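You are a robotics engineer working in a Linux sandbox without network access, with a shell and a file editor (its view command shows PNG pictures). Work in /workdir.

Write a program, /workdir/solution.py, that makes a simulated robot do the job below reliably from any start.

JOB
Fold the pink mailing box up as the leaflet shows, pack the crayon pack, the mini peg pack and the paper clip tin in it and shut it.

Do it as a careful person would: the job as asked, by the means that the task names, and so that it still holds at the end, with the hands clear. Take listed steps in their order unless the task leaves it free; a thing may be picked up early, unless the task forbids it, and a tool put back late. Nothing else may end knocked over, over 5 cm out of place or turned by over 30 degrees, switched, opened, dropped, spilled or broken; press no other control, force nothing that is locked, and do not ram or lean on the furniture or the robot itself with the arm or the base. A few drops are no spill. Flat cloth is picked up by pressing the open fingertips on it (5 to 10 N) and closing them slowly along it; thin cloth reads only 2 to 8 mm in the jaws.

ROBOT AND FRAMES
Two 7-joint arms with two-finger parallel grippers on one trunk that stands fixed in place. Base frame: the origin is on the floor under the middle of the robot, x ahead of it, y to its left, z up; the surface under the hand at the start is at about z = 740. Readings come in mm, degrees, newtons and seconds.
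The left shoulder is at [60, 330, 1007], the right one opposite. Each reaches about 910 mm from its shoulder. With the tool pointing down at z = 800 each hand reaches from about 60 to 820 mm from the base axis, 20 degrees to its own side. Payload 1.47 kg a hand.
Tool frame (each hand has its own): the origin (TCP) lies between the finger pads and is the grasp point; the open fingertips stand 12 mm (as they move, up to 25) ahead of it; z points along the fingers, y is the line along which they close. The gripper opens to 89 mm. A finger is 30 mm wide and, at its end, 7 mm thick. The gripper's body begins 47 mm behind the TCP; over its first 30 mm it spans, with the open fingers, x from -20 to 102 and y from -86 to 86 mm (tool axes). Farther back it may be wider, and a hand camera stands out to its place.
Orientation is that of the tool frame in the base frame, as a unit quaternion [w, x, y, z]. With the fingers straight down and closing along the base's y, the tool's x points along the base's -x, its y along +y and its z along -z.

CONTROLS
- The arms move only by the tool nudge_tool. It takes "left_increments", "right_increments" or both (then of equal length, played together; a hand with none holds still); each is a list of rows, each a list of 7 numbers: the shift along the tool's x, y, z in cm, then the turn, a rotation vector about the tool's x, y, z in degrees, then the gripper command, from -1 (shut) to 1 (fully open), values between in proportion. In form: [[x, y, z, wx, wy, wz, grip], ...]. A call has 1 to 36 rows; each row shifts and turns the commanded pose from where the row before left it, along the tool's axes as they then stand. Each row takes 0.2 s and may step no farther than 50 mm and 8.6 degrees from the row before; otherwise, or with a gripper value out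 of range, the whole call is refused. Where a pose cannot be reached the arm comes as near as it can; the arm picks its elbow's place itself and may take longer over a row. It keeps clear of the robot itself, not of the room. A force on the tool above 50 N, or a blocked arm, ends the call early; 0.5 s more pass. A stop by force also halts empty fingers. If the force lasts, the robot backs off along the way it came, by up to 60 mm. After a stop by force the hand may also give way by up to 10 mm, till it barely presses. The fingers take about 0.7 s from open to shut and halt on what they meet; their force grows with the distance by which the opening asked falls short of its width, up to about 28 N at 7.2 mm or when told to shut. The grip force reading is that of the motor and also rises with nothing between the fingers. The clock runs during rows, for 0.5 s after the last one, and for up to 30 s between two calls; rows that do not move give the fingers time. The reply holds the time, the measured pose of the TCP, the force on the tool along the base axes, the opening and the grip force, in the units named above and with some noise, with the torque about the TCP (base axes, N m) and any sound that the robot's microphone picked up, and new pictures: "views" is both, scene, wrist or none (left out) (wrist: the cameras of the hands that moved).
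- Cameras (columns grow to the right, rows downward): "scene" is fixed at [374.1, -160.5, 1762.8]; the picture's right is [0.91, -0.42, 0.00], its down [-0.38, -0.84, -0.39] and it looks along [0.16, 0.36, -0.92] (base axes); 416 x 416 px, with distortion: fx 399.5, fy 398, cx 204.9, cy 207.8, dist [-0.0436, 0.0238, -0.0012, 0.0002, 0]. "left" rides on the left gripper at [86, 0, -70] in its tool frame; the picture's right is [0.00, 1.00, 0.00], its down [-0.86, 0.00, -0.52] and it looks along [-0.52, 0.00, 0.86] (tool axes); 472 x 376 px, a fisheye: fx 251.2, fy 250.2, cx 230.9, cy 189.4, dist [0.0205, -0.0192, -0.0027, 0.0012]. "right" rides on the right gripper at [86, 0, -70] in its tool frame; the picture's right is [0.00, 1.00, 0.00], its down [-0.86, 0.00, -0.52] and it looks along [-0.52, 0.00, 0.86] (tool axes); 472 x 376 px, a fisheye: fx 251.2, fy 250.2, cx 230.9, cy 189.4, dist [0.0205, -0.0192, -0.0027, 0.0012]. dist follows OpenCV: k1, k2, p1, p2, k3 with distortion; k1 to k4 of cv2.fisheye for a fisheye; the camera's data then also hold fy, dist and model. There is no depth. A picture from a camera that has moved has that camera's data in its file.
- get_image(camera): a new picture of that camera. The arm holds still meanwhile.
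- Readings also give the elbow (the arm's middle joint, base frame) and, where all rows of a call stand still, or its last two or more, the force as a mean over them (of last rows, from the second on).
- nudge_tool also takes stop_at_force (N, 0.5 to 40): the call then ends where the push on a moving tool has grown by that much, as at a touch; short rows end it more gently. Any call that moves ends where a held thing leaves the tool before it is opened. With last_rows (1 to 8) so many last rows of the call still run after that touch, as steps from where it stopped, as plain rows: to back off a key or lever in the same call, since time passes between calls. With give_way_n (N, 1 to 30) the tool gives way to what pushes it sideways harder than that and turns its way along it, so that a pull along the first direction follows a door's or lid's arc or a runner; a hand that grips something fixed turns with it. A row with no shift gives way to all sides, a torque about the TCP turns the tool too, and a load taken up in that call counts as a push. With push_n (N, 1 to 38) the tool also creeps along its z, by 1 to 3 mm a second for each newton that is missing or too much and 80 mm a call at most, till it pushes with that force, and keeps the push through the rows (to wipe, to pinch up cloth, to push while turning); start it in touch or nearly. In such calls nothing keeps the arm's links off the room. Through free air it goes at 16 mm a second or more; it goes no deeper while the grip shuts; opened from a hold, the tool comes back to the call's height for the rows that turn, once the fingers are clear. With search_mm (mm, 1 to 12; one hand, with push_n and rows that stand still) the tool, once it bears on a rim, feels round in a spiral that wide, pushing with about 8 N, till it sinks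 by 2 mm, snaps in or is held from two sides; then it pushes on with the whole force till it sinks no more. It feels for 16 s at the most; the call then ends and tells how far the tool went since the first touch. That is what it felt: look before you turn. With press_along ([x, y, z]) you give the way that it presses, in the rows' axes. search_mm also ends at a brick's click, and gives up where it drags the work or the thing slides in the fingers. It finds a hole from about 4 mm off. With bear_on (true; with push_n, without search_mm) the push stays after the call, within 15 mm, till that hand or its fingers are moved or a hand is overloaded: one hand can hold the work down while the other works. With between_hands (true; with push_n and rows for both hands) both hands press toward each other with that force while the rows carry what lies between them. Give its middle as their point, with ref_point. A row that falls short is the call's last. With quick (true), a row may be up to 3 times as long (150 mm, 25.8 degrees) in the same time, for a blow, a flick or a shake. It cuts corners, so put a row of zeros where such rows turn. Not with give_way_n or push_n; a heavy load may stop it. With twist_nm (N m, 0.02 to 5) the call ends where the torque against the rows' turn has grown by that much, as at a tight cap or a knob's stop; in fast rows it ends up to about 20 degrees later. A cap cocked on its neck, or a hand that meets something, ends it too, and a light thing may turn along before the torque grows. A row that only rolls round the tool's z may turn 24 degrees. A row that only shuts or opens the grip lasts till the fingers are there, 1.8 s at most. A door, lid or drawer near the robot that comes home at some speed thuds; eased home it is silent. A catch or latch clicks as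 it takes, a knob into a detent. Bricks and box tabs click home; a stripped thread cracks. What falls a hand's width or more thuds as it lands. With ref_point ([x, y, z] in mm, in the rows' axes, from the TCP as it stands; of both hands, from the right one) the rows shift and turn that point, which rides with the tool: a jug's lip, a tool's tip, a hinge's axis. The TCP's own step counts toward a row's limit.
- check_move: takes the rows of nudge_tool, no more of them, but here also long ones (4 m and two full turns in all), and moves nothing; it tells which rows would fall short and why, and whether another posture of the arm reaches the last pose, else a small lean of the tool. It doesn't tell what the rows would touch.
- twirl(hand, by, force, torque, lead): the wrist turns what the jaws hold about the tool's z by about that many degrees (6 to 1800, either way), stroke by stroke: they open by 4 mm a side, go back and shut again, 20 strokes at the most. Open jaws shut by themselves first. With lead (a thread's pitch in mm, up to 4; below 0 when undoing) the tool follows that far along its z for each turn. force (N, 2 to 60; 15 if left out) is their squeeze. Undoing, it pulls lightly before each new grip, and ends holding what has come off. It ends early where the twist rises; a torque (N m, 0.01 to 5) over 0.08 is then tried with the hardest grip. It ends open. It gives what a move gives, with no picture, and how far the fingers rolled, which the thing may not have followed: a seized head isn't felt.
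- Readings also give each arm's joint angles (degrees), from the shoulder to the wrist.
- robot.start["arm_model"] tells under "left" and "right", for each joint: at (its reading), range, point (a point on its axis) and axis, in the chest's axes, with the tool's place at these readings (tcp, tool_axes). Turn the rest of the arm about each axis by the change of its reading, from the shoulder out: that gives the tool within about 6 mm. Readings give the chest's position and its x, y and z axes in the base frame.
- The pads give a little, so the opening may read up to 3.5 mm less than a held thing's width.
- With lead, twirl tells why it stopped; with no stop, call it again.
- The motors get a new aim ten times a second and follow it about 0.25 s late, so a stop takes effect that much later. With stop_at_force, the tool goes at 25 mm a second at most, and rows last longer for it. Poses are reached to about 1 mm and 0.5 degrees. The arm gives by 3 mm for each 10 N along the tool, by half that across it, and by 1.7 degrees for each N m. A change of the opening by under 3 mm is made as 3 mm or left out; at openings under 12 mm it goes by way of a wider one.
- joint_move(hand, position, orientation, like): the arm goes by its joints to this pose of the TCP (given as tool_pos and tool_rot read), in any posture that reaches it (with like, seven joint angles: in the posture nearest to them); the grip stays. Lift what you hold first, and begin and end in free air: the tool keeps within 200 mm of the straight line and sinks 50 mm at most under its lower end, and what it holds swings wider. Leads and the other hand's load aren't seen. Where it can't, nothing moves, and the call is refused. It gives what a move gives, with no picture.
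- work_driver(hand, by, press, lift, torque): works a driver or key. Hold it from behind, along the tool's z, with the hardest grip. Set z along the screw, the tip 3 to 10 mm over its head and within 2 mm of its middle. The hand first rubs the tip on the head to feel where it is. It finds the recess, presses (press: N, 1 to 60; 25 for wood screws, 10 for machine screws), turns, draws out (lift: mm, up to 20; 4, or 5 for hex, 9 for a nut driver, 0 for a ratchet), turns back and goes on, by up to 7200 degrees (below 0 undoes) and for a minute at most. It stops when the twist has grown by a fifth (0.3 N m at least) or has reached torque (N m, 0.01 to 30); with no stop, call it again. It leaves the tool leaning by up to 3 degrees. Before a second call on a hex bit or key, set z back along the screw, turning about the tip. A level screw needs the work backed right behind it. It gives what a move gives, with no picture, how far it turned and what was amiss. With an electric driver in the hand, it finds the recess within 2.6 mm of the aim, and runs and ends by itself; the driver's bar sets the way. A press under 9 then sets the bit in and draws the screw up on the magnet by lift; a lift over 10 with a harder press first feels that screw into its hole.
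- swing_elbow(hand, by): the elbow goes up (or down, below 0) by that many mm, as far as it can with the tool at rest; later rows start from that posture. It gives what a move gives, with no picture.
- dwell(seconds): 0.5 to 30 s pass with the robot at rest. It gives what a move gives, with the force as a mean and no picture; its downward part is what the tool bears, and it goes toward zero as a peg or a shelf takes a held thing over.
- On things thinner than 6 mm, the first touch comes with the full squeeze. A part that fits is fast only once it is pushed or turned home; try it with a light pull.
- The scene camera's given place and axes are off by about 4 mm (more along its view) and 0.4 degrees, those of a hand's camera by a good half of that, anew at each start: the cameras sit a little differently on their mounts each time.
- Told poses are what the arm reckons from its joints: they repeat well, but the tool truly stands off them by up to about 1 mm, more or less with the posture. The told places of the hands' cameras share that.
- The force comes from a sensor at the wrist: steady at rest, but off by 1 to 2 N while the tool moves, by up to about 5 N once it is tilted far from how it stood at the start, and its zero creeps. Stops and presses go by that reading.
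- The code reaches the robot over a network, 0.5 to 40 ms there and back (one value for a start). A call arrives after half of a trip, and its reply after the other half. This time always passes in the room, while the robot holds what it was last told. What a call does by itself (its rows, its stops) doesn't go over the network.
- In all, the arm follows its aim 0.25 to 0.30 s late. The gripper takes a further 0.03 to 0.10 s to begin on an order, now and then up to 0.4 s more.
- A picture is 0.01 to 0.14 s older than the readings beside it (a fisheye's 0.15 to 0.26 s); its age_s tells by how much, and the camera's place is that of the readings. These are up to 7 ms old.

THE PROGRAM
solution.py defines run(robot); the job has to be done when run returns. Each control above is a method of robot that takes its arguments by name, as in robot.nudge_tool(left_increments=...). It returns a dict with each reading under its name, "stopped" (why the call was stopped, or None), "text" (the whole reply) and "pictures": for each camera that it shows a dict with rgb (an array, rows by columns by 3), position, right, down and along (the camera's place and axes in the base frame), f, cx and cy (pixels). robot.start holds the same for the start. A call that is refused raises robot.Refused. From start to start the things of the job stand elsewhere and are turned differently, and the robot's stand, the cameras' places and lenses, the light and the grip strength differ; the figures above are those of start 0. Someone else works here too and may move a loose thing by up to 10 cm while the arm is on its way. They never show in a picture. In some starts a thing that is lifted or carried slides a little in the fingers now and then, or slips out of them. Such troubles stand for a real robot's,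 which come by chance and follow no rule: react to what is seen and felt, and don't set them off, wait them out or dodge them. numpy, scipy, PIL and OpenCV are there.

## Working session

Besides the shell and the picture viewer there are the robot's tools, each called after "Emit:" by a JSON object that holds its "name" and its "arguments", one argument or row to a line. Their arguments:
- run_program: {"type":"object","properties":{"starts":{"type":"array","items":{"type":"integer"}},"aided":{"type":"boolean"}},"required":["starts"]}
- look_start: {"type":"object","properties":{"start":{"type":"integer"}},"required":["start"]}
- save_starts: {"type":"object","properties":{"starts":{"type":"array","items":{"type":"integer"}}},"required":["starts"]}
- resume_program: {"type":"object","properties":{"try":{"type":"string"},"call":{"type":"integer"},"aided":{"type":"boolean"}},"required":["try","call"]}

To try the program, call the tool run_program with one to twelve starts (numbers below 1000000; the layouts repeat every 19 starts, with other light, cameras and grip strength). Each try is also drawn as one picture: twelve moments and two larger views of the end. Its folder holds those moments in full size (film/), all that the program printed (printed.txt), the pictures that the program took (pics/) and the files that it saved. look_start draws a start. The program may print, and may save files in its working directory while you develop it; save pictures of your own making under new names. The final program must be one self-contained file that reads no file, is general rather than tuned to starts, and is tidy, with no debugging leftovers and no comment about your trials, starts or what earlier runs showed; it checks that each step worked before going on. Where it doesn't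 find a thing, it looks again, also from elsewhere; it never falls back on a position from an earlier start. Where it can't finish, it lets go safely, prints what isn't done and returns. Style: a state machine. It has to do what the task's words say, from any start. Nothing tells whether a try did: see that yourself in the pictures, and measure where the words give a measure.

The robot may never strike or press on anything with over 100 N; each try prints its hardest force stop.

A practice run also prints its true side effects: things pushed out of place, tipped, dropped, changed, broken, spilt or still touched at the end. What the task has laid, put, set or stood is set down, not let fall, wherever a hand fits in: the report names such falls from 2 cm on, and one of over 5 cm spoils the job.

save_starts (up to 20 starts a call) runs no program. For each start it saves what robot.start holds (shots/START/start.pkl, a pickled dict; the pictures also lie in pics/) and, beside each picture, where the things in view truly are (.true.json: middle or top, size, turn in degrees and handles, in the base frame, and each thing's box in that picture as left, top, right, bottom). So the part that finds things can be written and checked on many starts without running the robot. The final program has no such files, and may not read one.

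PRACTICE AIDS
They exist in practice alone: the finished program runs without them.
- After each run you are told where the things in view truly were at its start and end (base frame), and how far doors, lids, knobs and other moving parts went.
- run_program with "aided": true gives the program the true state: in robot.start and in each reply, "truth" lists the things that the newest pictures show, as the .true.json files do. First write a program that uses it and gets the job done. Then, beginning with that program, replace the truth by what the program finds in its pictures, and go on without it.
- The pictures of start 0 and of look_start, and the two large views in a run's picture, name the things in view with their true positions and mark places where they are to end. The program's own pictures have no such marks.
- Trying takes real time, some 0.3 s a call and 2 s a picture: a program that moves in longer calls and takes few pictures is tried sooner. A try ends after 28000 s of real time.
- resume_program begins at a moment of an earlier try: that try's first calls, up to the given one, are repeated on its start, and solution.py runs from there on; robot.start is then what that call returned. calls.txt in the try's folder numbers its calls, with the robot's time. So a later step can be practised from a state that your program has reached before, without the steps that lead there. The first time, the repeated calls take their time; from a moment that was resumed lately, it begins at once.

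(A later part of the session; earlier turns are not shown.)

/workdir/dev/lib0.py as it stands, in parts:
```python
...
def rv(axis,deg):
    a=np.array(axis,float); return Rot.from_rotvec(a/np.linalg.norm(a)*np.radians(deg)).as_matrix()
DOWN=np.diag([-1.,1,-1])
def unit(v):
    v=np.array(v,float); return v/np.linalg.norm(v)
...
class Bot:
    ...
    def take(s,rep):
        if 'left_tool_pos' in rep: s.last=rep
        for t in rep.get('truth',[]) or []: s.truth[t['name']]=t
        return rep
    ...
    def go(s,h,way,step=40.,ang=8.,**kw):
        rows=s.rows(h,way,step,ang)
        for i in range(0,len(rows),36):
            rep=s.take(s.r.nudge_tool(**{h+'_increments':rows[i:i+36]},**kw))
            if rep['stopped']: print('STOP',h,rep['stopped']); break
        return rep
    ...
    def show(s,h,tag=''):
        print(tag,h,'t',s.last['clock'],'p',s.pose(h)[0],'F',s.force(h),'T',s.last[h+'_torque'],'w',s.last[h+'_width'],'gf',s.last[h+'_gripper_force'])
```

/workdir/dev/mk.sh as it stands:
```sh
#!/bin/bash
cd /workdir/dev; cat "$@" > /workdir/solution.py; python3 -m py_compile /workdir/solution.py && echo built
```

Emit:
{"name": "run_program", "arguments": {
  "starts": [1],
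  "aided": true
}}

```text
start 1: the program ran to its end; ended at 13 s after 6 calls; force stops 0; side effects: none; picture: runs/002_start1/film.png
truly, at the start (base frame, mm): pink mailing box middle [503.0, 45.0, 741.0], turned 84.0 degrees; crayon pack middle [651.0, -227.0, 748.0], turned 111.0 degrees; pink mailing box inside top [501.0, 45.0, 743.0], turned 84.0 degrees; mini peg pack middle [633.0, 335.0, 748.0], turned -12.0 degrees; paper clip tin middle [834.0, -315.0, 748.0], turned -79.0 degrees; pink mailing box right front ear middle [607.0, 147.0, 741.0], turned to -0.0 degrees (shut 90.0, open 0.0); pink mailing box right side middle [515.0, 157.0, 741.0], turned to -0.0 degrees (shut 90.0, open 0.0); box leaflet middle [817.0, 74.0, 873.0], turned -82.0 degrees; pink mailing box front wall middle [596.0, 35.0, 741.0], turned to -0.0 degrees (shut 90.0, open 0.0); pink mailing box wall top middle [625.0, 32.0, 741.0], turned to -0.0 degrees (shut 90.0, open 0.0); pink mailing box right back ear middle [423.0, 167.0, 741.0], turned to 0.0 degrees (shut 90.0, open 0.0); pink mailing box inner wall middle [655.0, 28.0, 741.0], turned to -0.0 degrees (shut 90.0, open 0.0); pink mailing box back wall middle [410.0, 55.0, 741.0], turned to -0.0 degrees (shut 90.0, open 0.0); pink mailing box right lid wing middle [331.0, 166.0, 741.0], turned to 0.0 degrees (shut 90.0, open 0.0); pink mailing box left front ear middle [583.0, -77.0, 741.0], turned to -0.0 degrees (shut 90.0, open 0.0); pink mailing box left back ear middle [399.0, -58.0, 741.0], turned to 0.0 degrees (shut 90.0, open 0.0)
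truly, at the end (base frame, mm): pink mailing box middle [503.0, 45.0, 741.0], turned 84.0 degrees; crayon pack middle [651.0, -227.0, 748.0], turned 111.0 degrees; pink mailing box inside top [501.0, 45.0, 743.0], turned 84.0 degrees; mini peg pack middle [633.0, 335.0, 748.0], turned -12.0 degrees; paper clip tin middle [834.0, -315.0, 748.0], turned -79.0 degrees; box leaflet middle [817.0, 74.0, 873.0], turned -82.0 degrees; pink mailing box right front ear middle [607.0, 147.0, 741.0], turned to -0.0 degrees (shut 90.0, open 0.0); pink mailing box inner wall middle [655.0, 28.0, 741.0], turned to -0.0 degrees (shut 90.0, open 0.0); pink mailing box wall top middle [625.0, 32.0, 741.0], turned to -0.0 degrees (shut 90.0, open 0.0); pink mailing box front wall middle [596.0, 35.0, 741.0], turned to -0.0 degrees (shut 90.0, open 0.0); pink mailing box right side middle [515.0, 157.0, 741.0], turned to -0.0 degrees (shut 90.0, open 0.0); pink mailing box right back ear middle [423.0, 167.0, 741.0], turned to 0.0 degrees (shut 90.0, open 0.0); pink mailing box right lid wing middle [331.0, 166.0, 741.0], turned to 0.0 degrees (shut 90.0, open 0.0); pink mailing box left front ear middle [583.0, -77.0, 741.0], turned to -0.0 degrees (shut 90.0, open 0.0); pink mailing box left side middle [491.0, -68.0, 741.0], turned to -0.0 degrees (shut 90.0, open 0.0); pink mailing box back wall middle [410.0, 55.0, 741.0], turned to -0.0 degrees (shut 90.0, open 0.0)
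truly, parts that move: pink mailing box right front ear turns from 90 (shut) to 0 (open) degrees: -0 at the start, -0 to -0 on the way, -0 at the end; pink mailing box right side turns from 90 (shut) to 0 (open) degrees: -0 at the start, -0 to -0 on the way, -0 at the end; pink mailing box front wall turns from 90 (shut) to 0 (open) degrees: -0 at the start, -0 to -0 on the way, -0 at the end; pink mailing box wall top turns from 90 (shut) to 0 (open) degrees: -0 at the start, -0 to -0 on the way, -0 at the end; pink mailing box right back ear turns from 90 (shut) to 0 (open) degrees: 0 at the start, 0 to 0 on the way, 0 at the end; pink mailing box inner wall turns from 90 (shut) to 0 (open) degrees: -0 at the start, -0 to -0 on the way, -0 at the end; pink mailing box back wall turns from 90 (shut) to 0 (open) degrees: -0 at the start, -0 to -0 on the way, -0 at the end; pink mailing box right lid wing turns from 90 (shut) to 0 (open) degrees: 0 at the start, 0 to 0 on the way, 0 at the end
x right lid wing', 'centre': [331.0, 166.0, 741.0], 'handles': [[320.0, 184.0, 741.0]], 'moves': 'turns', 'axis': [0.99, -0.11, 0.0], 'pivot': [331.0, 146.0, 741.0], 'now': 0.0, 'shut_open': [90.0, 0.0]}, {'name': 'pink mailing box left front ear', 'centre': [583.0, -77.0, 741.0], 'handles': [[606.0, -69.0, 741.0]], 'moves': 'turns', 'axis': [-0.11, -0.99, 0.0], 'pivot': [553.0, -75.0, 741.0], 'now': -0.0, 'shut_open': [90.0, 0.0]}, {'name': 'pink mailing box left back ear', 'centre': [399.0, -58.0, 741.0], 'handles': [[377.0, -45.0, 741.0]], 'moves': 'turns', 'axis': [0.11, 0.99, 0.0], 'pivot': [428.0, -61.0, 741.0], 'now': 0.0, 'shut_open': [90.0, 0.0]}]
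STOP left stopped in row 8 (left hand): the arm was blocked (forearm on something outside); the commanded pose is now the measured one
 right t 6.3 p [ 559.9   74.9 1000. ] F [ 1.6 -0.5 -0.5] T [0.04, 0.05, 0.08] w 88.8 gf 0.1
 right t 7.7 p [659.9 -28.7 961.4] F [ 1.5  0.1 -0.3] T [0.01, 0.06, 0.04] w 88.8 gf 0.0
 right t 9.2 p [681.5 167.6 959.2] F [ 1.7 -0.4 -0.2] T [0.02, 0.06, 0.06] w 88.8 gf 0.0
 right t 11.4 p [ 701.3  -29.7 1000.5] F [ 1.7 -0.5 -0.7] T [0.03, 0.01, 0.09] w 88.8 gf 0.0
 right t 13.2 p [720.4 169.8 999.8] F [ 1.9 -0.3  0.1] T [0.03, 0.12, 0.07] w 88.8 gf 0.2
clock: 13.2
left_tool_pos: [447.4, 354.4, 1035.2]
left_tool_rot: [0.009, 0.005, 1.0, 0.003]
left_contact_force: [-0.1, -0.1, 0.1]
left_torque: [0.01, -0.02, -0.01]
left_width: 88.8
left_gripper_force: 0.1
left_joint angles: [-96.5, 54.6, 122.0, 120.7, -44.7, 93.7, -144.0]
left_elbow: [78.8, 555.9, 1198.9]
right_tool_pos: [720.4, 169.8, 999.8]
right_tool_rot: [0.536, -0.058, 0.841, 0.036]
right_contact_force: [1.9, -0.3, 0.1]
right_torque: [0.03, 0.12, 0.07]
right_width: 88.8
right_gripper_force: 0.2
right_joint angles: [54.9, 49.6, -24.6, 66.4, -57.3, 21.1, -93.7]
right_elbow: [224.0, -135.2, 1161.1]
right joints allow a turn about the tool's z of: [330.0, -80.0]
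chest position: [-0.0, 0.1, 1006.8]
chest axes: [[1.0, 0.0, -0.0001], [0.0, 1.0, 0.0], [0.0001, 0.0, 1.0]]
stops so far: 1
dict_keys(['stopped', 'text', 'clock', 'left_tool_pos', 'left_tool_rot', 'left_contact_force', 'left_torque', 'left_width', 'left_gripper_force', 'left_joint angles', 'left_elbow', 'right_tool_pos', 'right_tool_rot', 'right_contact_force', 'right_torque', 'right_width', 'right_gripper_force', 'right_joint angles', 'right_elbow', "right joints allow a turn about the tool's z of", 'chest position', 'chest axes', 'stops so far', 'truth', 'pictures'])
```

```bash
cd /workdir; ls -R runs/002_start1 | head -60; cat runs/002_start1/calls.txt | cut -c1-300; head -c 600 runs/002_start1/printed.txt; python3 -c "
import cv2,glob,numpy as np
fs=sorted(glob.glob('runs/002_start1/pics/*right.png'));print(fs)
ims=[cv2.resize(cv2.rotate(cv2.imread(f),cv2.ROTATE_180),None,fx=2,fy=2,interpolation=cv2.INTER_CUBIC) for f in fs[-4:]]
cv2.imwrite('v/a.png',np.vstack([np.hstack(ims[:2]),np.hstack(ims[2:4])]))
"
```

```text
runs/002_start1:
calls.txt
film
film.png
pics
printed.txt
solution.py

runs/002_start1/film:
00_0s.png
01_0s.png
02_6s.png
03_6s.png
04_6s.png
05_6s.png
06_11s.png
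07_11s.png
08_11s.png
09_11s.png
10_13s.png
11_13s.png

runs/002_start1/pics:
000_left.json
000_left.png
000_right.json
000_right.png
000_scene.json
000_scene.png
002_right.json
002_right.png
004_right.json
004_right.png
005_right.json
005_right.png
006_right.json
006_right.png
008_right.json
008_right.png
1 3.8 s nudge_tool
2 6.3 s nudge_tool
3 7.7 s nudge_tool
4 9.2 s nudge_tool
5 11.4 s nudge_tool
6 13.2 s nudge_tool
/workdir/runs/002_start1 ['.link', 'solution.py', 'printed.txt', 'pics']
[{'name': 'pink mailing box', 'centre': [503.0, 45.0, 741.0], 'size': [173.0, 133.0, 3.0], 'yaw': 84.0, 'tilt': 0, 'foot_top_z': [740.0, 743.0]}, {'name': 'crayon pack', 'centre': [651.0, -227.0, 748.0], 'size': [92.0, 44.0, 16.0], 'yaw': 111.0, 'tilt': 0, 'foot_top_z': [740.0, 756.0]}, {'name': 'pink mailing box inside', 'top': [501.0, 45.0, 743.0], 'size': [146.0, 96.0], 'yaw': 84.0}, {'name': 'mini peg pack', 'centre': [633.0, 335.0, 748.0], 'size': [62.0, 40.0, 16.0], 'yaw': -12.0, 'tilt': 0, 'foot_top_z': [740.0, 756['runs/002_start1/pics/000_right.png', 'runs/002_start1/pics/002_right.png', 'runs/002_start1/pics/004_right.png', 'runs/002_start1/pics/005_right.png', 'runs/002_start1/pics/006_right.png', 'runs/002_start1/pics/008_right.png']
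```

View /workdir/v/a.png

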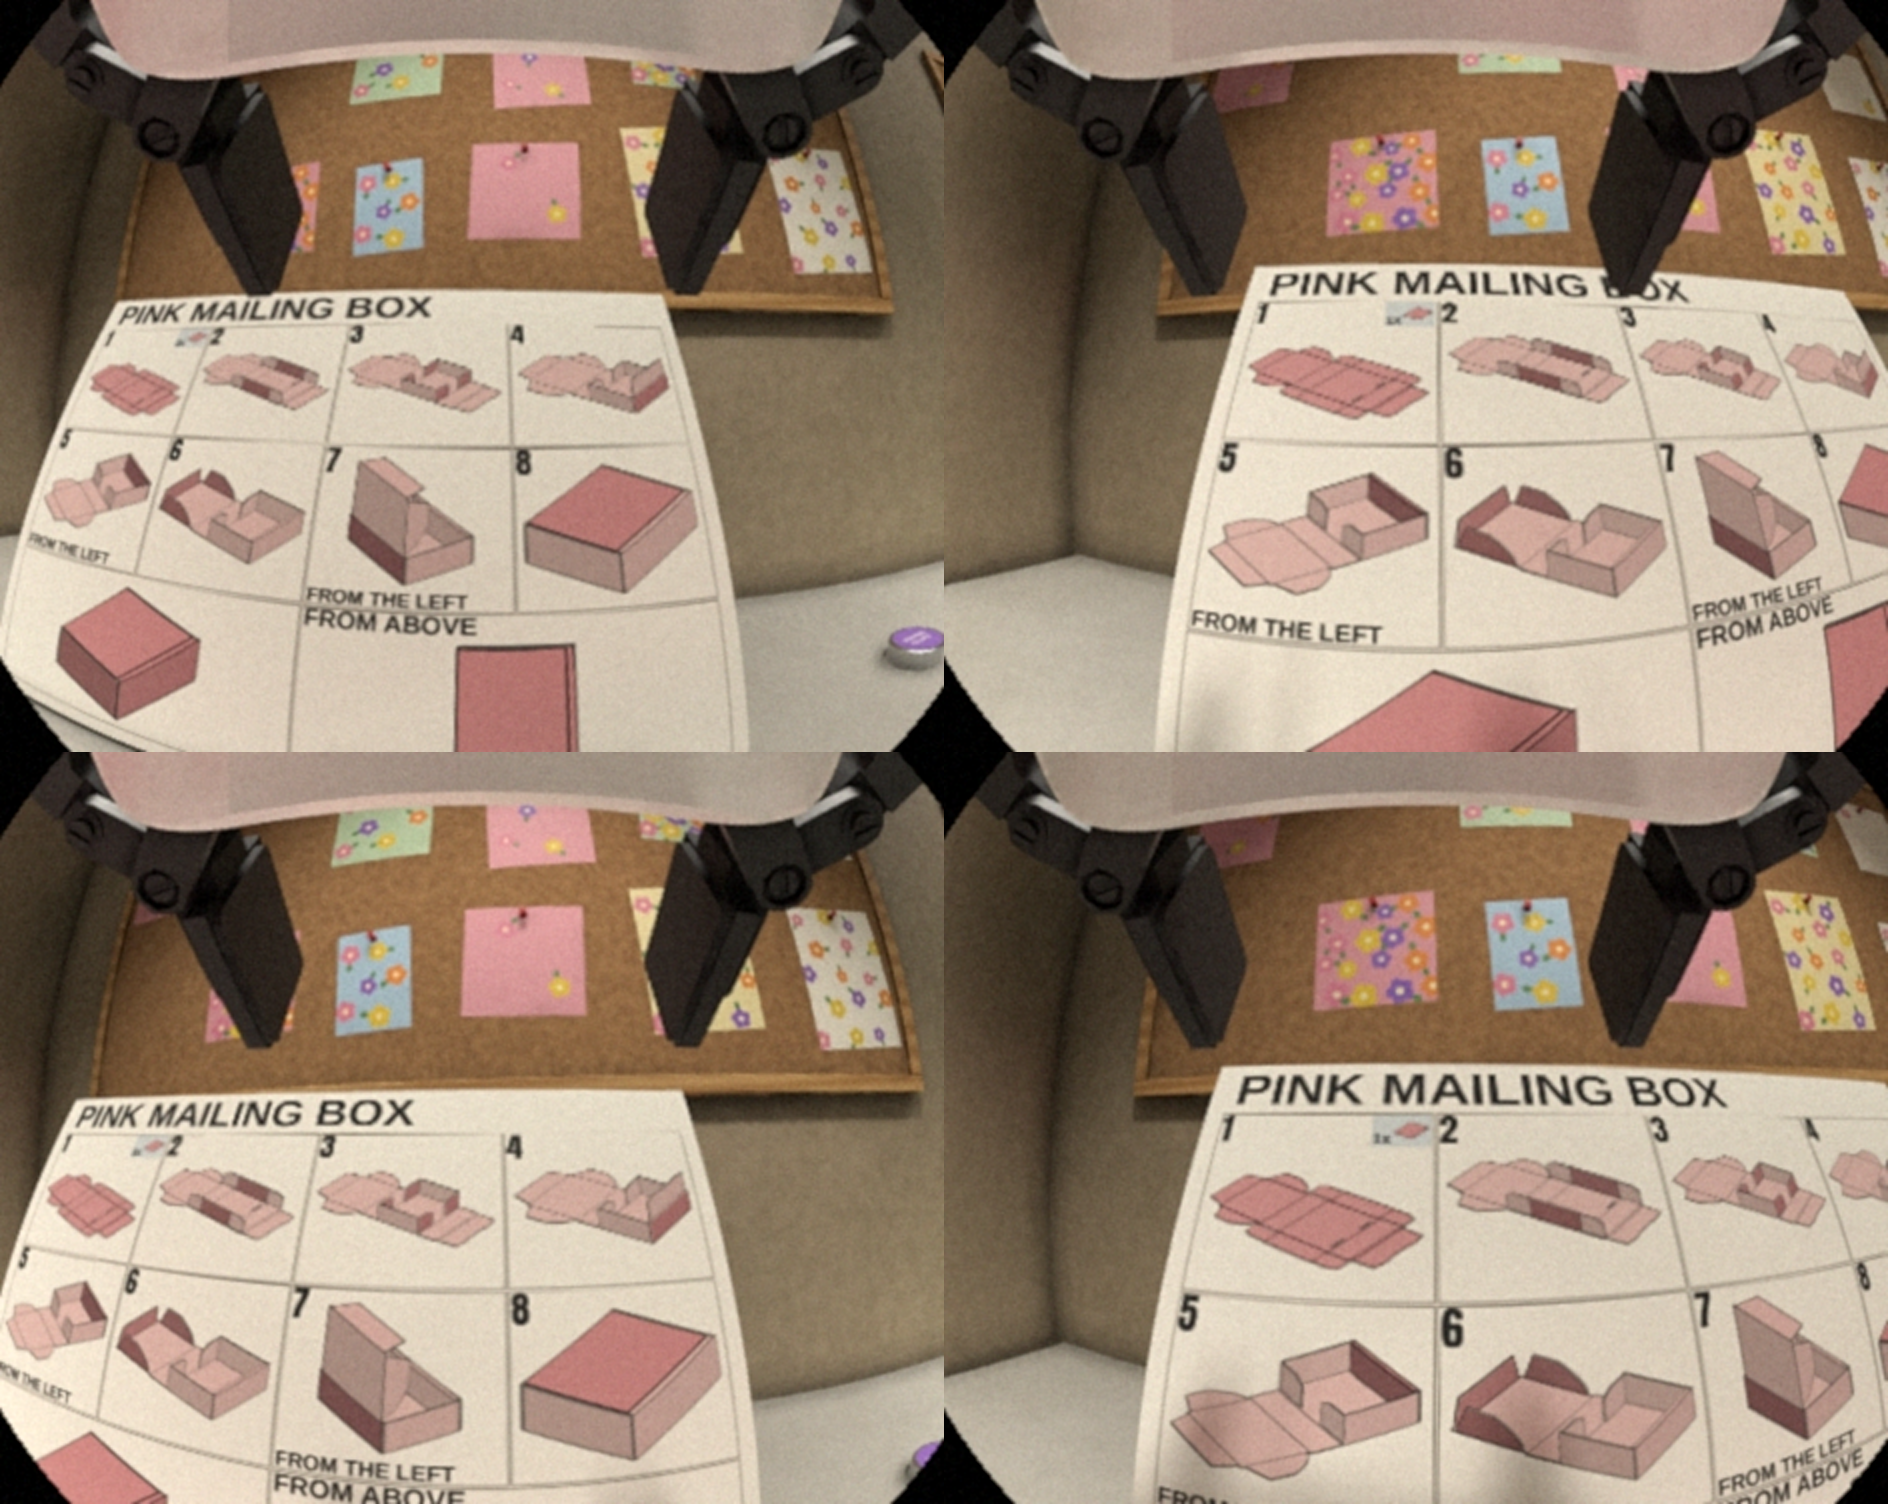

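View /workdir/runs/002_start1/film.png

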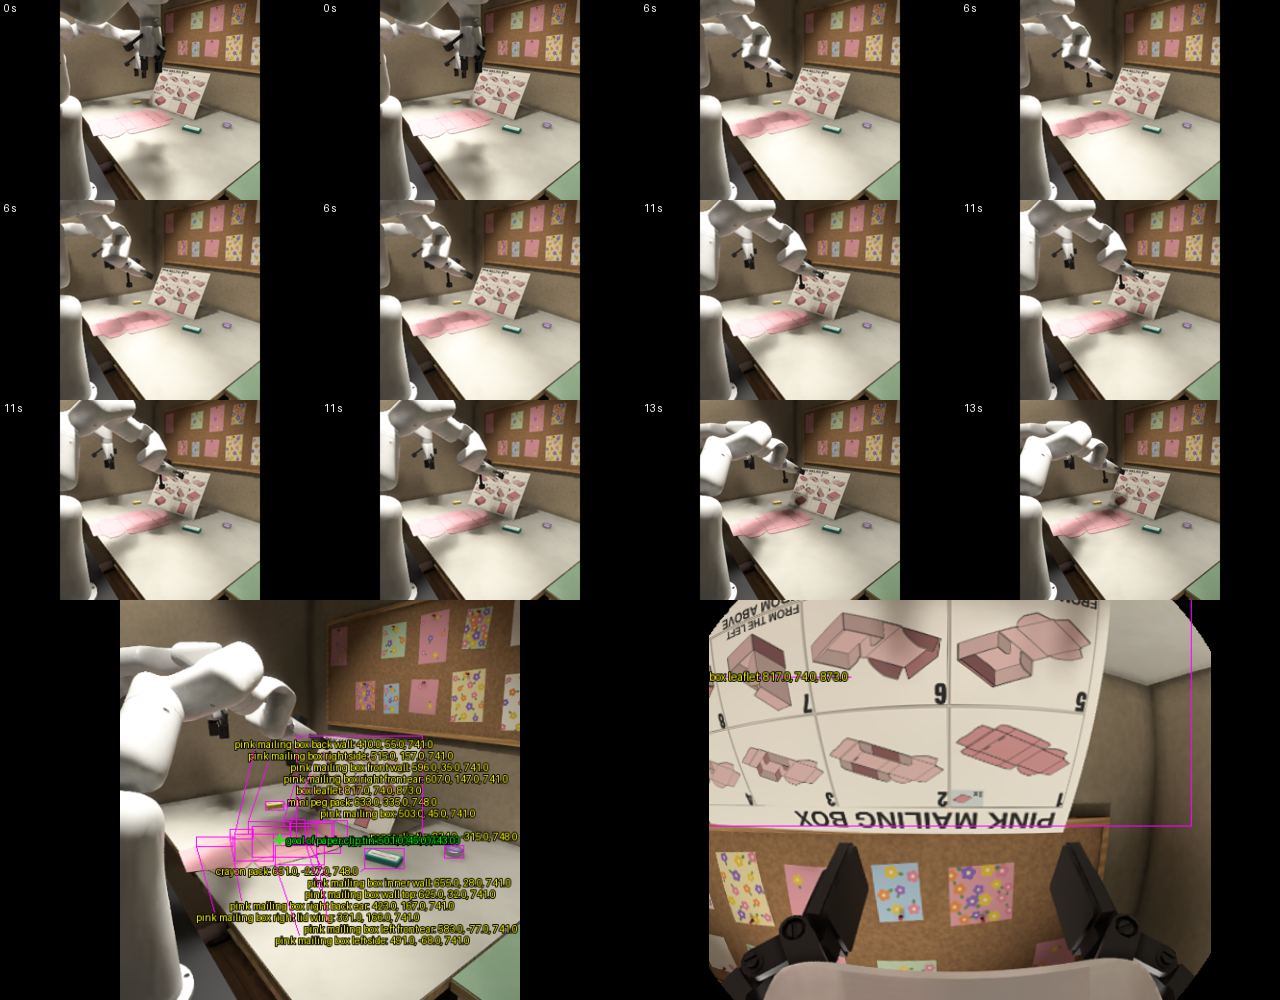

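```bash
cd /workdir/dev; cat > cam.py <<'EOF'
def project(pic,P):
    P=np.asarray(P,float); d=P-np.array(pic['position'],float)
    x=d@np.array(pic['right']); y=d@np.array(pic['down']); z=d@np.array(pic['along'])
    k=list(pic['dist'])
    if pic['model']=='fisheye':
        r=np.hypot(x,y)+1e-9; t=np.arctan2(r,z); t2=t*t
        s=t*(1+t2*(k[0]+t2*(k[1]+t2*(k[2]+t2*k[3]))))/r
        a,b=x*s,y*s; ok=t<1.12
    else:
        zz=np.maximum(z,1e-6); a=x/zz; b=y/zz; r2=a*a+b*b; ok=(z>1)&(r2<1.2); r2=np.minimum(r2,2)
        s=1+r2*(k[0]+r2*(k[1]+r2*k[4]))
        a,b=a*s+2*k[2]*a*b+k[3]*(r2+2*a*a), b*s+k[2]*(r2+2*b*b)+2*k[3]*a*b
    u=pic['f']*a+pic['cx']; v=pic['fy']*b+pic['cy']
    h,w=pic['rgb'].shape[:2]
    return u,v,ok&(u>=0)&(u<=w-1)&(v>=0)&(v<=h-1)
def warp(pic,P):
    u,v,ok=project(pic,P)
    im=cv2.remap(np.ascontiguousarray(pic['rgb']),u.astype(np.float32),v.astype(np.float32),cv2.INTER_CUBIC)
    im[~ok]=0
    return im,ok
EOF
cat > t1.py <<'EOF'
exec(open('lib0.py').read()); exec(open('cam.py').read())
import pickle
S=4
xs=np.arange(1200,0,-S); ys=np.arange(800,-800,-S)
X,Y=np.meshgrid(xs,ys,indexing='ij'); P=np.dstack([X,Y,X*0+741])
out=[]
for i in range(19):
    d=pickle.load(open(f'../shots/{i}/start.pkl','rb'))
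    im,ok=warp(d['pictures']['scene'],P)
    for c in ['right','left']:
        pic=d['pictures'][c]
        m,o=warp(pic,P); u,v,_=project(pic,P); o&=(v<225)|((abs(u-232)<85)&(v<330))
        im[o]=m[o]
    im=cv2.cvtColor(im,cv2.COLOR_RGB2BGR)
    for x in range(200,1200,200): cv2.line(im,(0,(1200-x)//S),(399,(1200-x)//S),(0,160,0),1)
    for y in range(-600,800,200): cv2.line(im,((800-y)//S,0),((800-y)//S,299),(0,160,0) if y else (255,0,0),1)
    cv2.putText(im,str(i),(5,20),0,0.7,(0,255,255),2)
    out.append(im)
out.append(im*0)
cv2.imwrite('../v/a.png',np.vstack([np.hstack(out[r*4:r*4+4]) for r in range(5)]))
EOF
python3 t1.py; grep -h -o '"name": "box leaflet"[^}]*' ../shots/*/pics/*true.json | head
```

```text
"name": "box leaflet", "centre": [817.0, 74.0, 873.0], "size": [420.0, 193.0, 265.0], "yaw": -82.0, "tilt": 0, "foot_top_z": [740.0, 1005.0], "box": [-2, 183, 299, 385]
"name": "box leaflet", "centre": [817.0, 74.0, 873.0], "size": [420.0, 193.0, 265.0], "yaw": -82.0, "tilt": 0, "foot_top_z": [740.0, 1005.0], "box": [258, 224, 455, 366]
"name": "box leaflet", "centre": [817.0, 74.0, 873.0], "size": [420.0, 193.0, 265.0], "yaw": -82.0, "tilt": 0, "foot_top_z": [740.0, 1005.0], "box": [183, 141, 314, 251]
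```

View /workdir/v/a.png

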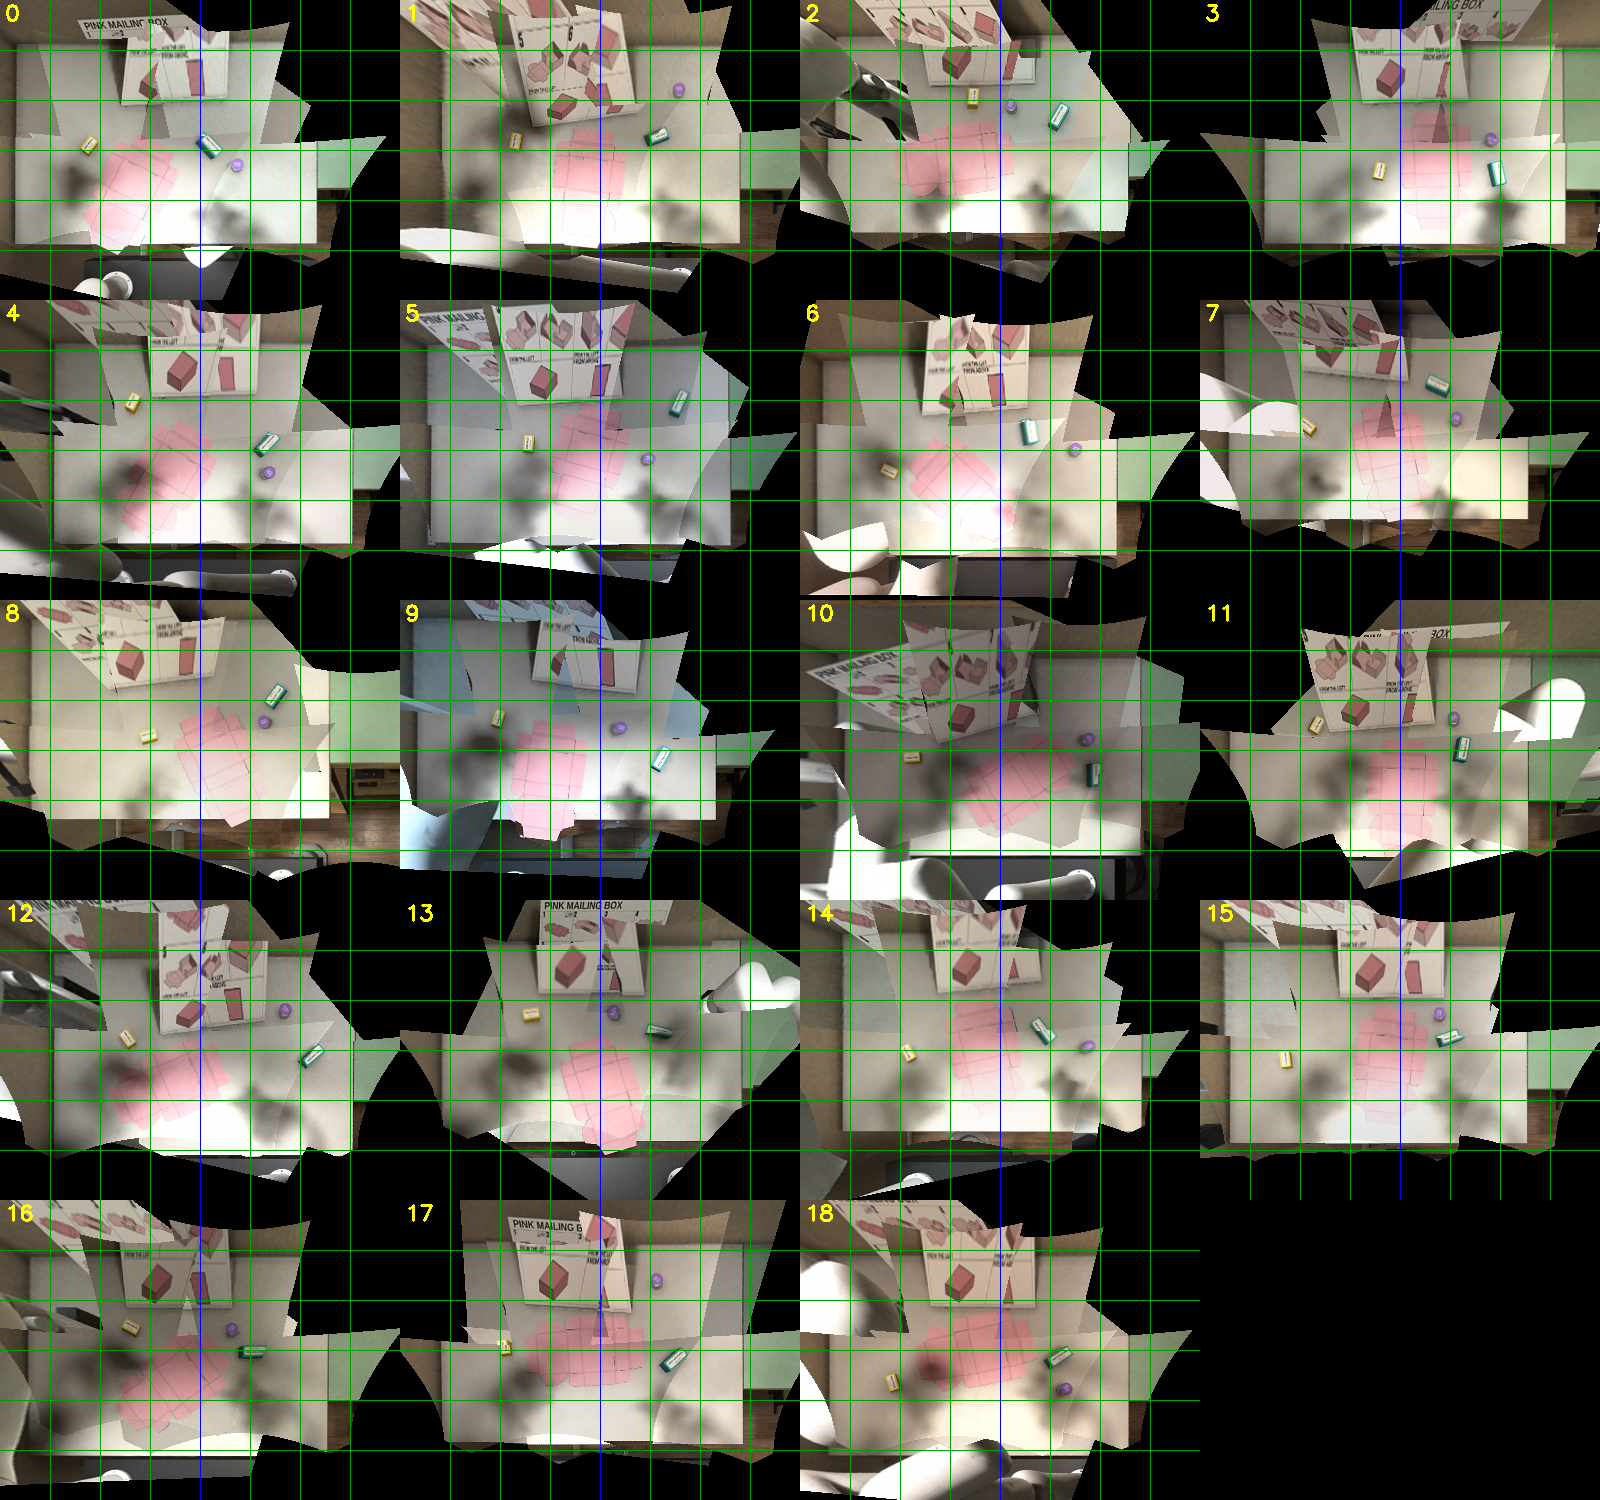

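```bash
cd /workdir/dev; cat > kin.py <<'EOF'
class Arm:
    def __init__(s,start,h):
        m=start['arm_model'][h]; C=np.array(start['chest axes'],float).T; o=np.array(start['chest position'],float)
        s.at=np.array(m['at'],float); s.rng=np.array(m['range'],float)
        s.pt=np.array(m['point'],float)@C.T+o; s.ax=np.array([unit(a) for a in m['axis']])@C.T
        s.tcp=C@np.array(m['tcp'],float)+o; s.R0=C@np.array(m['tool_axes'],float).T
    def fk(s,q):
        R=np.eye(3); t=np.zeros(3); pts=[]; axs=[]
        for i in range(7):
            pts.append(R@s.pt[i]+t); axs.append(R@s.ax[i])
            Ri=Rot.from_rotvec(s.ax[i]*np.radians(q[i]-s.at[i])).as_matrix()
            t=R@(s.pt[i]-Ri@s.pt[i])+t; R=R@Ri
        return R@s.tcp+t,R@s.R0,np.array(pts),np.array(axs)
    def ik(s,p,R,q0,qn=None,it=200):
        q=np.array(q0,float); qn=q.copy() if qn is None else np.array(qn,float)
        for k in range(it):
            pp,RR,pts,axs=s.fk(q)
            e=np.r_[(p-pp)/300,Rot.from_matrix(R@RR.T).as_rotvec()]
            J=np.vstack([np.cross(axs,pp-pts).T/300,axs.T])
            Ji=J.T@np.linalg.inv(J@J.T+1e-4*np.eye(6))
            w=np.array([1,0,3,0,.5,0,0])
            dq=Ji@e+0.1*(np.eye(7)-Ji@J)@(w*np.radians(qn-q))
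            dq*=min(1,0.3/(np.abs(dq).max()+1e-9))
            q=np.clip(q+np.degrees(dq),s.rng[:,0]+2,s.rng[:,1]-2)
            if np.abs(dq).max()<1e-4: break
        return q,np.linalg.norm(e)*300
EOF
cat > e2.py <<'EOF'
def boxframe(b):
    t=b.truth['pink mailing box']; c=np.array(t['centre'],float); c[2]=740
    return c,rv([0,0,1],t['yaw']-90)
def angles(b,rep):
    return ' '.join('%s=%.0f'%(t['name'][17:].replace(' ','_'),t['now']) for t in rep['truth'] if 'now' in t)
def run(robot):
    import os
    print(os.path.exists('/workdir/dev/lib0.py'))
    b=Bot(robot); c,B=boxframe(b)
    W=lambda *p:c+B@np.array(p,float)
    def J(h): print(h,b.last[h+'_joint angles'],b.last[h+'_elbow'])
    J('left');J('right')
    b.go('left',[([420,300,1000],rv([0,0,1],60)@DOWN,-1)]);J('left')
    Rl=rv([0,1,0],31)@DOWN
    for p in [(80,0),(0,-80),(-150,-60),(-150,60),(0,80)]:
        R=rv([0,0,1],-20)@rv([0,1,0],15)@DOWN
        rep=b.go('right',[(W(p[0]+40,p[1],130),R,1)]); b.pic('right'); J('right')
    R=rv([0,0,1],-90)@DOWN
    b.go('right',[(W(0,-170,100),R,-1),(W(0,-170,35),R,-1)]);J('right'); b.pic('right')
    for pos in [(0,-170),(0,-50)]:
        b.go('right',[(W(*pos,35),R,-1)])
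        rep=b.go('right',[(W(*pos,15),R,-1)],step=2,stop_at_force=2); b.show('right','touch'); print(rep['text'][:200])
        for k in range(2):
            rep=b.take(robot.nudge_tool(right_increments=[[0,0,0,0,0,0,-1]]*2)); b.show('right','still')
        for k in range(4):
            rep=b.take(robot.nudge_tool(right_increments=[[0,0,0.1,0,0,0,-1]]+[[0,0,0,0,0,0,-1]]*2)); b.show('right','1mm')
        b.pic('right')
        b.go('right',[(W(*pos,35),R,-1)]); b.show('right','up')
    for g in [-0.9,-0.75,-0.5,0,0.5,1]:
        b.go('right',[(W(0,-50,40),R,g),(None,None)])
        rep=b.go('right',[(W(0,-50,5),R,g)],step=1.5,stop_at_force=2); b.show('right','touch %.2f'%g)
        b.go('right',[(W(0,-50,40),R,g)])
EOF
./mk.sh lib0.py cam.py kin.py e2.py
```

```text
built
```

Emit:
{"name": "run_program", "arguments": {
  "starts": [11],
  "aided": true
}}

```text
start 11: the program ran to its end; ended at 65 s after 51 calls; force stops 0; side effects: none; picture: runs/003_start11/film.png
truly, at the start (base frame, mm): pink mailing box middle [465.0, -10.0, 741.0], turned 88.0 degrees; crayon pack middle [601.0, -243.0, 748.0], turned 169.0 degrees; pink mailing box inside top [463.0, -10.0, 743.0], turned 88.0 degrees; mini peg pack middle [699.0, 345.0, 748.0], turned 152.0 degrees; paper clip tin middle [719.0, -213.0, 748.0], turned 115.0 degrees; pink mailing box right side middle [469.0, 103.0, 741.0], turned to -0.0 degrees (shut 90.0, open 0.0); pink mailing box right back ear middle [377.0, 106.0, 741.0], turned to 0.0 degrees (shut 90.0, open 0.0); pink mailing box left side middle [461.0, -123.0, 741.0], turned to -0.0 degrees (shut 90.0, open 0.0); pink mailing box right front ear middle [561.0, 100.0, 741.0], turned to -0.0 degrees (shut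 90.0, open 0.0); pink mailing box left back ear middle [368.0, -119.0, 741.0], turned to 0.0 degrees (shut 90.0, open 0.0); pink mailing box back wall middle [372.0, -6.0, 741.0], turned to -0.0 degrees (shut 90.0, open 0.0); pink mailing box right lid wing middle [284.0, 98.0, 741.0], turned to 0.0 degrees (shut 90.0, open 0.0); pink mailing box left front ear middle [553.0, -126.0, 741.0], turned to -0.0 degrees (shut 90.0, open 0.0); pink mailing box front wall middle [558.0, -13.0, 741.0], turned to -0.0 degrees (shut 90.0, open 0.0); pink mailing box left lid wing middle [277.0, -105.0, 741.0], turned to 0.0 degrees (shut 90.0, open 0.0); pink mailing box wall top middle [588.0, -14.0, 741.0], turned to -0.0 degrees (shut 90.0, open 0.0)
truly, at the end (base frame, mm): pink mailing box middle [465.0, -10.0, 741.0], turned 88.0 degrees; crayon pack middle [601.0, -243.0, 748.0], turned 169.0 degrees; pink mailing box inside top [464.0, -10.0, 743.0], turned 88.0 degrees; mini peg pack middle [699.0, 345.0, 748.0], turned 152.0 degrees; paper clip tin middle [719.0, -213.0, 748.0], turned 115.0 degrees; pink mailing box left side middle [461.0, -123.0, 742.0], turned to 0.0 degrees (shut 90.0, open 0.0); pink mailing box back wall middle [372.0, -6.0, 741.0], turned to 0.0 degrees (shut 90.0, open 0.0); pink mailing box front wall middle [558.0, -13.0, 742.0], turned to 0.0 degrees (shut 90.0, open 0.0); pink mailing box left back ear middle [369.0, -119.0, 742.0], turned to 0.0 degrees (shut 90.0, open 0.0); pink mailing box left front ear middle [554.0, -126.0, 742.0], turned to 0.0 degrees (shut 90.0, open 0.0); pink mailing box wall top middle [588.0, -14.0, 742.0], turned to -0.0 degrees (shut 90.0, open 0.0); pink mailing box inner wall middle [618.0, -15.0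, 742.0], turned to -0.0 degrees (shut 90.0, open 0.0); pink mailing box right side middle [469.0, 103.0, 742.0], turned to 0.0 degrees (shut 90.0, open 0.0); pink mailing box right back ear middle [377.0, 106.0, 742.0], turned to 0.0 degrees (shut 90.0, open 0.0); pink mailing box lid middle [284.0, -3.0, 741.0], turned to -0.0 degrees (shut 90.0, open 0.0); pink mailing box right front ear middle [562.0, 100.0, 742.0], turned to 0.0 degrees (shut 90.0, open 0.0)
truly, parts that move: pink mailing box right side turns from 90 (shut) to 0 (open) degrees: -0 at the start, -0 to -0 on the way, 0 at the end; pink mailing box right back ear turns from 90 (shut) to 0 (open) degrees: 0 at the start, 0 to 0 on the way, 0 at the end; pink mailing box left side turns from 90 (shut) to 0 (open) degrees: -0 at the start, -0 to -0 on the way, 0 at the end; pink mailing box right front ear turns from 90 (shut) to 0 (open) degrees: -0 at the start, -0 to -0 on the way, 0 at the end; pink mailing box left back ear turns from 90 (shut) to 0 (open) degrees: 0 at the start, 0 to 0 on the way, 0 at the end; pink mailing box back wall turns from 90 (shut) to 0 (open) degrees: -0 at the start, -0 to -0 on the way, 0 at the end; pink mailing box right lid wing turns from 90 (shut) to 0 (open) degrees: 0 at the start, 0 to 0 on the way, 0 at the end; pink mailing box left front ear turns from 90 (shut) to 0 (open) degrees: -0 at the start, -0 to -0 on the way, 0 at the end
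 0.0 gf 17.2
clock: 29.1
left_tool_pos: [419.8, 299.8, 1000.1]
left_tool_rot: [0.0, -0.498, 0.867, -0.001]
left_contact_force: [-0.1, -0.3, 0.1]
left_torque: [0.06, -0.01, 0.02]
left_width: 0.0
left_gripper_force:
still right t 30.0 p [463.6 -59.8 767.5] F [ 0.1 -0.1  0.1] T [0.02, 0.01, 0.0] w 0.0 gf 17.3
still right t 31.0 p [463.6 -59.9 767.5] F [0.  0.  0.1] T [0.01, 0.0, 0.0] w 0.0 gf 17.5
1mm right t 32.2 p [463.7 -59.9 767.3] F [-0.5 -0.2  2.6] T [0.02, 0.01, 0.01] w 0.0 gf 17.2
1mm right t 33.3 p [463.7 -59.9 767.3] F [-1.7 -0.6  5. ] T [-0.01, 0.03, 0.01] w 0.0 gf 16.6
1mm right t 34.5 p [463.7 -59.9 767.2] F [-2.7 -0.8  7.3] T [-0.02, 0.04, 0.02] w 0.0 gf 17.4
1mm right t 35.7 p [463.8 -59.9 767.2] F [-3.6 -1.2  9.6] T [-0.04, 0.08, 0.01] w 0.0 gf 17.5
up right t 36.5 p [462.9 -60.2 771. ] F [0.1 0.1 0. ] T [-0.01, 0.01, 0.0] w 0.0 gf 17.2
STOP right stopped in row 10 (right hand): the force on the tool changed by as much as was asked; the commanded pose now lies on the row's line, as far along as the tool got
touch -0.90 right t 40.0 p [463.8 -59.4 767.8] F [ 0.  -0.1  0.3] T [0.02, -0.01, 0.0] w 3.6 gf 0.0
STOP right stopped in row 10 (right hand): the force on the tool changed by as much as was asked; the commanded pose now lies on the row's line, as far along as the tool got
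touch -0.75 right t 44.3 p [463.6 -60.  768.1] F [0.1 0.  0.6] T [0.01, 0.01, 0.0] w 10.8 gf 0.1
STOP right stopped in row 10 (right hand): the force on the tool changed by as much as was asked; the commanded pose now lies on the row's line, as far along as the tool got
touch -0.50 right t 48.6 p [463.4 -60.2 768.2] F [-0.1 -0.3  0.6] T [0.02, 0.01, 0.0] w 22.0 gf 0.2
STOP right stopped in row 12 (right hand): the force on the tool changed by as much as was asked; the commanded pose now lies on the row's line, as far along as the tool got
touch 0.00 right t 53.1 p [463.6 -59.3 766.4] F [ 0.  -0.2  0.3] T [0.03, 0.01, 0.0] w 44.9 gf 0.0
STOP right stopped in row 14 (right hand): the force on the tool changed by as much as was asked; the commanded pose now lies on the row's line, as far along as the tool got
touch 0.50 right t 58.2 p [463.1 -60.2 762.6] F [0.2 0.1 0.6] T [0.0, -0.01, 0.01] w 66.8 gf 0.1
STOP right stopped in row 19 (right hand): the force on the tool changed by as much as was asked; the commanded pose now lies on the row's line, as far along as the tool got
touch 1.00 right t 64.2 p [463.5 -60.5 755.3] F [-0.2 -0.1  0.6] T [0.01, -0.02, 0.01] w 88.8 gf 0.5
```

```bash
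cd /workdir; cat runs/003*/printed.txt | cut -c1-220; ls runs/003*/pics
```

```text
True
left [50.7, -9.3, -21.6, 117.1, -3.5, 71.6, -149.5] [74.9, 341.9, 1303.9]
right [79.9, -31.9, -47.9, 124.5, -23.5, 79.1, -138.7] [77.1, -460.1, 1273.9]
left [32.1, -24.7, -23.7, 133.3, -10.2, 69.7, -106.2] [3.9, 389.9, 1292.9]
right [55.0, 52.0, -48.1, 69.0, 44.5, 87.6, -152.5] [237.0, -146.0, 1159.9]
right [71.9, 33.5, -57.7, 103.7, 38.2, 75.0, -159.8] [160.1, -168.1, 1236.0]
right [112.1, -2.7, -75.8, 134.1, 12.3, 55.3, -131.5] [107.0, -311.9, 1300.1]
right [100.4, 26.2, -60.4, 113.7, 39.2, 67.1, -139.0] [77.1, -172.0, 1259.1]
right [69.9, 47.7, -50.0, 78.4, 46.1, 82.8, -145.0] [179.9, -119.1, 1179.0]
right [93.2, 40.6, -72.2, 133.6, 56.2, 48.1, -108.8] [99.1, -125.1, 1219.1]
STOP right stopped in row 8 (right hand): the force on the tool changed by as much as was asked; the commanded pose now lies on the row's line, as far along as the tool got
touch right t 18.7 p [ 459.5 -180.4  764.4] F [ 0.  -0.2  0.5] T [0.0, -0.01, 0.0] w 0.0 gf 17.0
clock: 18.7
left_tool_pos: [419.8, 299.8, 1000.1]
left_tool_rot: [0.0, -0.498, 0.867, -0.001]
left_contact_force: [-0.2, -0.2, 0.1]
left_torque: [0.03, -0.02, 0.01]
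left_width: 0.0
left_gripper_force:
still right t 19.7 p [ 459.4 -180.2  764.4] F [-0.1 -0.2  0.3] T [0.02, -0.02, 0.0] w 0.0 gf 17.6
still right t 20.6 p [ 459.4 -180.2  764.4] F [-0.1 -0.2  0.3] T [0.01, -0.01, 0.0] w 0.0 gf 17.9
1mm right t 21.8 p [ 459.4 -180.2  764.3] F [-1.  -0.2  2.9] T [0.01, 0.02, 0.01] w 0.0 gf 17.4
1mm right t 23.0 p [ 459.4 -180.2  764.3] F [-2.3 -0.3  5.6] T [0.0, 0.03, 0.01] w 0.0 gf 17.9
1mm right t 24.1 p [ 459.4 -180.2  764.3] F [-3.3 -0.4  8.2] T [-0.01, 0.06, 0.02] w 0.0 gf 17.7
1mm right t 25.3 p [ 459.4 -180.2  764.3] F [-4.3 -0.6 10.9] T [0.0, 0.09, 0.02] w 0.0 gf 17.2
up right t 26.1 p [ 458.5 -179.3  770.4] F [0.  0.  0.1] T [-0.01, 0.0, 0.0] w 0.0 gf 17.4
STOP right stopped in row 6 (right hand): the force on the tool changed by as much as was asked; the commanded pose now lies on the row's line, as far along as the tool got
touch right t 29.1 p [463.9 -60.5 767. ] F [-0.1  0.2  0.3] T [-0.01, 0.0, 0.01] w 0.0 gf 17.2
clock: 29.1
left_tool_pos: [419.8, 299.8, 1000.1]
left_tool_rot: [0.0, -0.498, 0.867, -0.001]
left_contact_force: [-0.1, -0.3, 0.1]
left_torque: [0.06, -0.01, 0.02]
left_width: 0.0
left_gripper_force:
still right t 30.0 p [463.6 -59.8 767.5] F [ 0.1 -0.1  0.1] T [0.02, 0.01, 0.0] w 0.0 gf 17.3
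still right t 31.0 p [463.6 -59.9 767.5] F [0.  0.  0.1] T [0.01, 0.0, 0.0] w 0.0 gf 17.5
1mm right t 32.2 p [463.7 -59.9 767.3] F [-0.5 -0.2  2.6] T [0.02, 0.01, 0.01] w 0.0 gf 17.2
1mm right t 33.3 p [463.7 -59.9 767.3] F [-1.7 -0.6  5. ] T [-0.01, 0.03, 0.01] w 0.0 gf 16.6
1mm right t 34.5 p [463.7 -59.9 767.2] F [-2.7 -0.8  7.3] T [-0.02, 0.04, 0.02] w 0.0 gf 17.4
1mm right t 35.7 p [463.8 -59.9 767.2] F [-3.6 -1.2  9.6] T [-0.04, 0.08, 0.01] w 0.0 gf 17.5
up right t 36.5 p [462.9 -60.2 771. ] F [0.1 0.1 0. ] T [-0.01, 0.01, 0.0] w 0.0 gf 17.2
STOP right stopped in row 10 (right hand): the force on the tool changed by as much as was asked; the commanded pose now lies on the row's line, as far along as the tool got
touch -0.90 right t 40.0 p [463.8 -59.4 767.8] F [ 0.  -0.1  0.3] T [0.02, -0.01, 0.0] w 3.6 gf 0.0
STOP right stopped in row 10 (right hand): the force on the tool changed by as much as was asked; the commanded pose now lies on the row's line, as far along as the tool got
touch -0.75 right t 44.3 p [463.6 -60.  768.1] F [0.1 0.  0.6] T [0.01, 0.01, 0.0] w 10.8 gf 0.1
STOP right stopped in row 10 (right hand): the force on the tool changed by as much as was asked; the commanded pose now lies on the row's line, as far along as the tool got
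touch -0.50 right t 48.6 p [463.4 -60.2 768.2] F [-0.1 -0.3  0.6] T [0.02, 0.01, 0.0] w 22.0 gf 0.2
STOP right stopped in row 12 (right hand): the force on the tool changed by as much as was asked; the commanded pose now lies on the row's line, as far along as the tool got
touch 0.00 right t 53.1 p [463.6 -59.3 766.4] F [ 0.  -0.2  0.3] T [0.03, 0.01, 0.0] w 44.9 gf 0.0
STOP right stopped in row 14 (right hand): the force on the tool changed by as much as was asked; the commanded pose now lies on the row's line, as far along as the tool got
touch 0.50 right t 58.2 p [463.1 -60.2 762.6] F [0.2 0.1 0.6] T [0.0, -0.01, 0.01] w 66.8 gf 0.1
STOP right stopped in row 19 (right hand): the force on the tool changed by as much as was asked; the commanded pose now lies on the row's line, as far along as the tool got
touch 1.00 right t 64.2 p [463.5 -60.5 755.3] F [-0.2 -0.1  0.6] T [0.01, -0.02, 0.01] w 88.8 gf 0.5
000_left.json
000_left.png
000_right.json
000_right.png
000_scene.json
000_scene.png
003_right.json
003_right.png
006_right.json
006_right.png
008_right.json
008_right.png
010_right.json
010_right.png
013_right.json
013_right.png
015_right.json
015_right.png
026_right.json
026_right.png
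038_right.json
038_right.png
```

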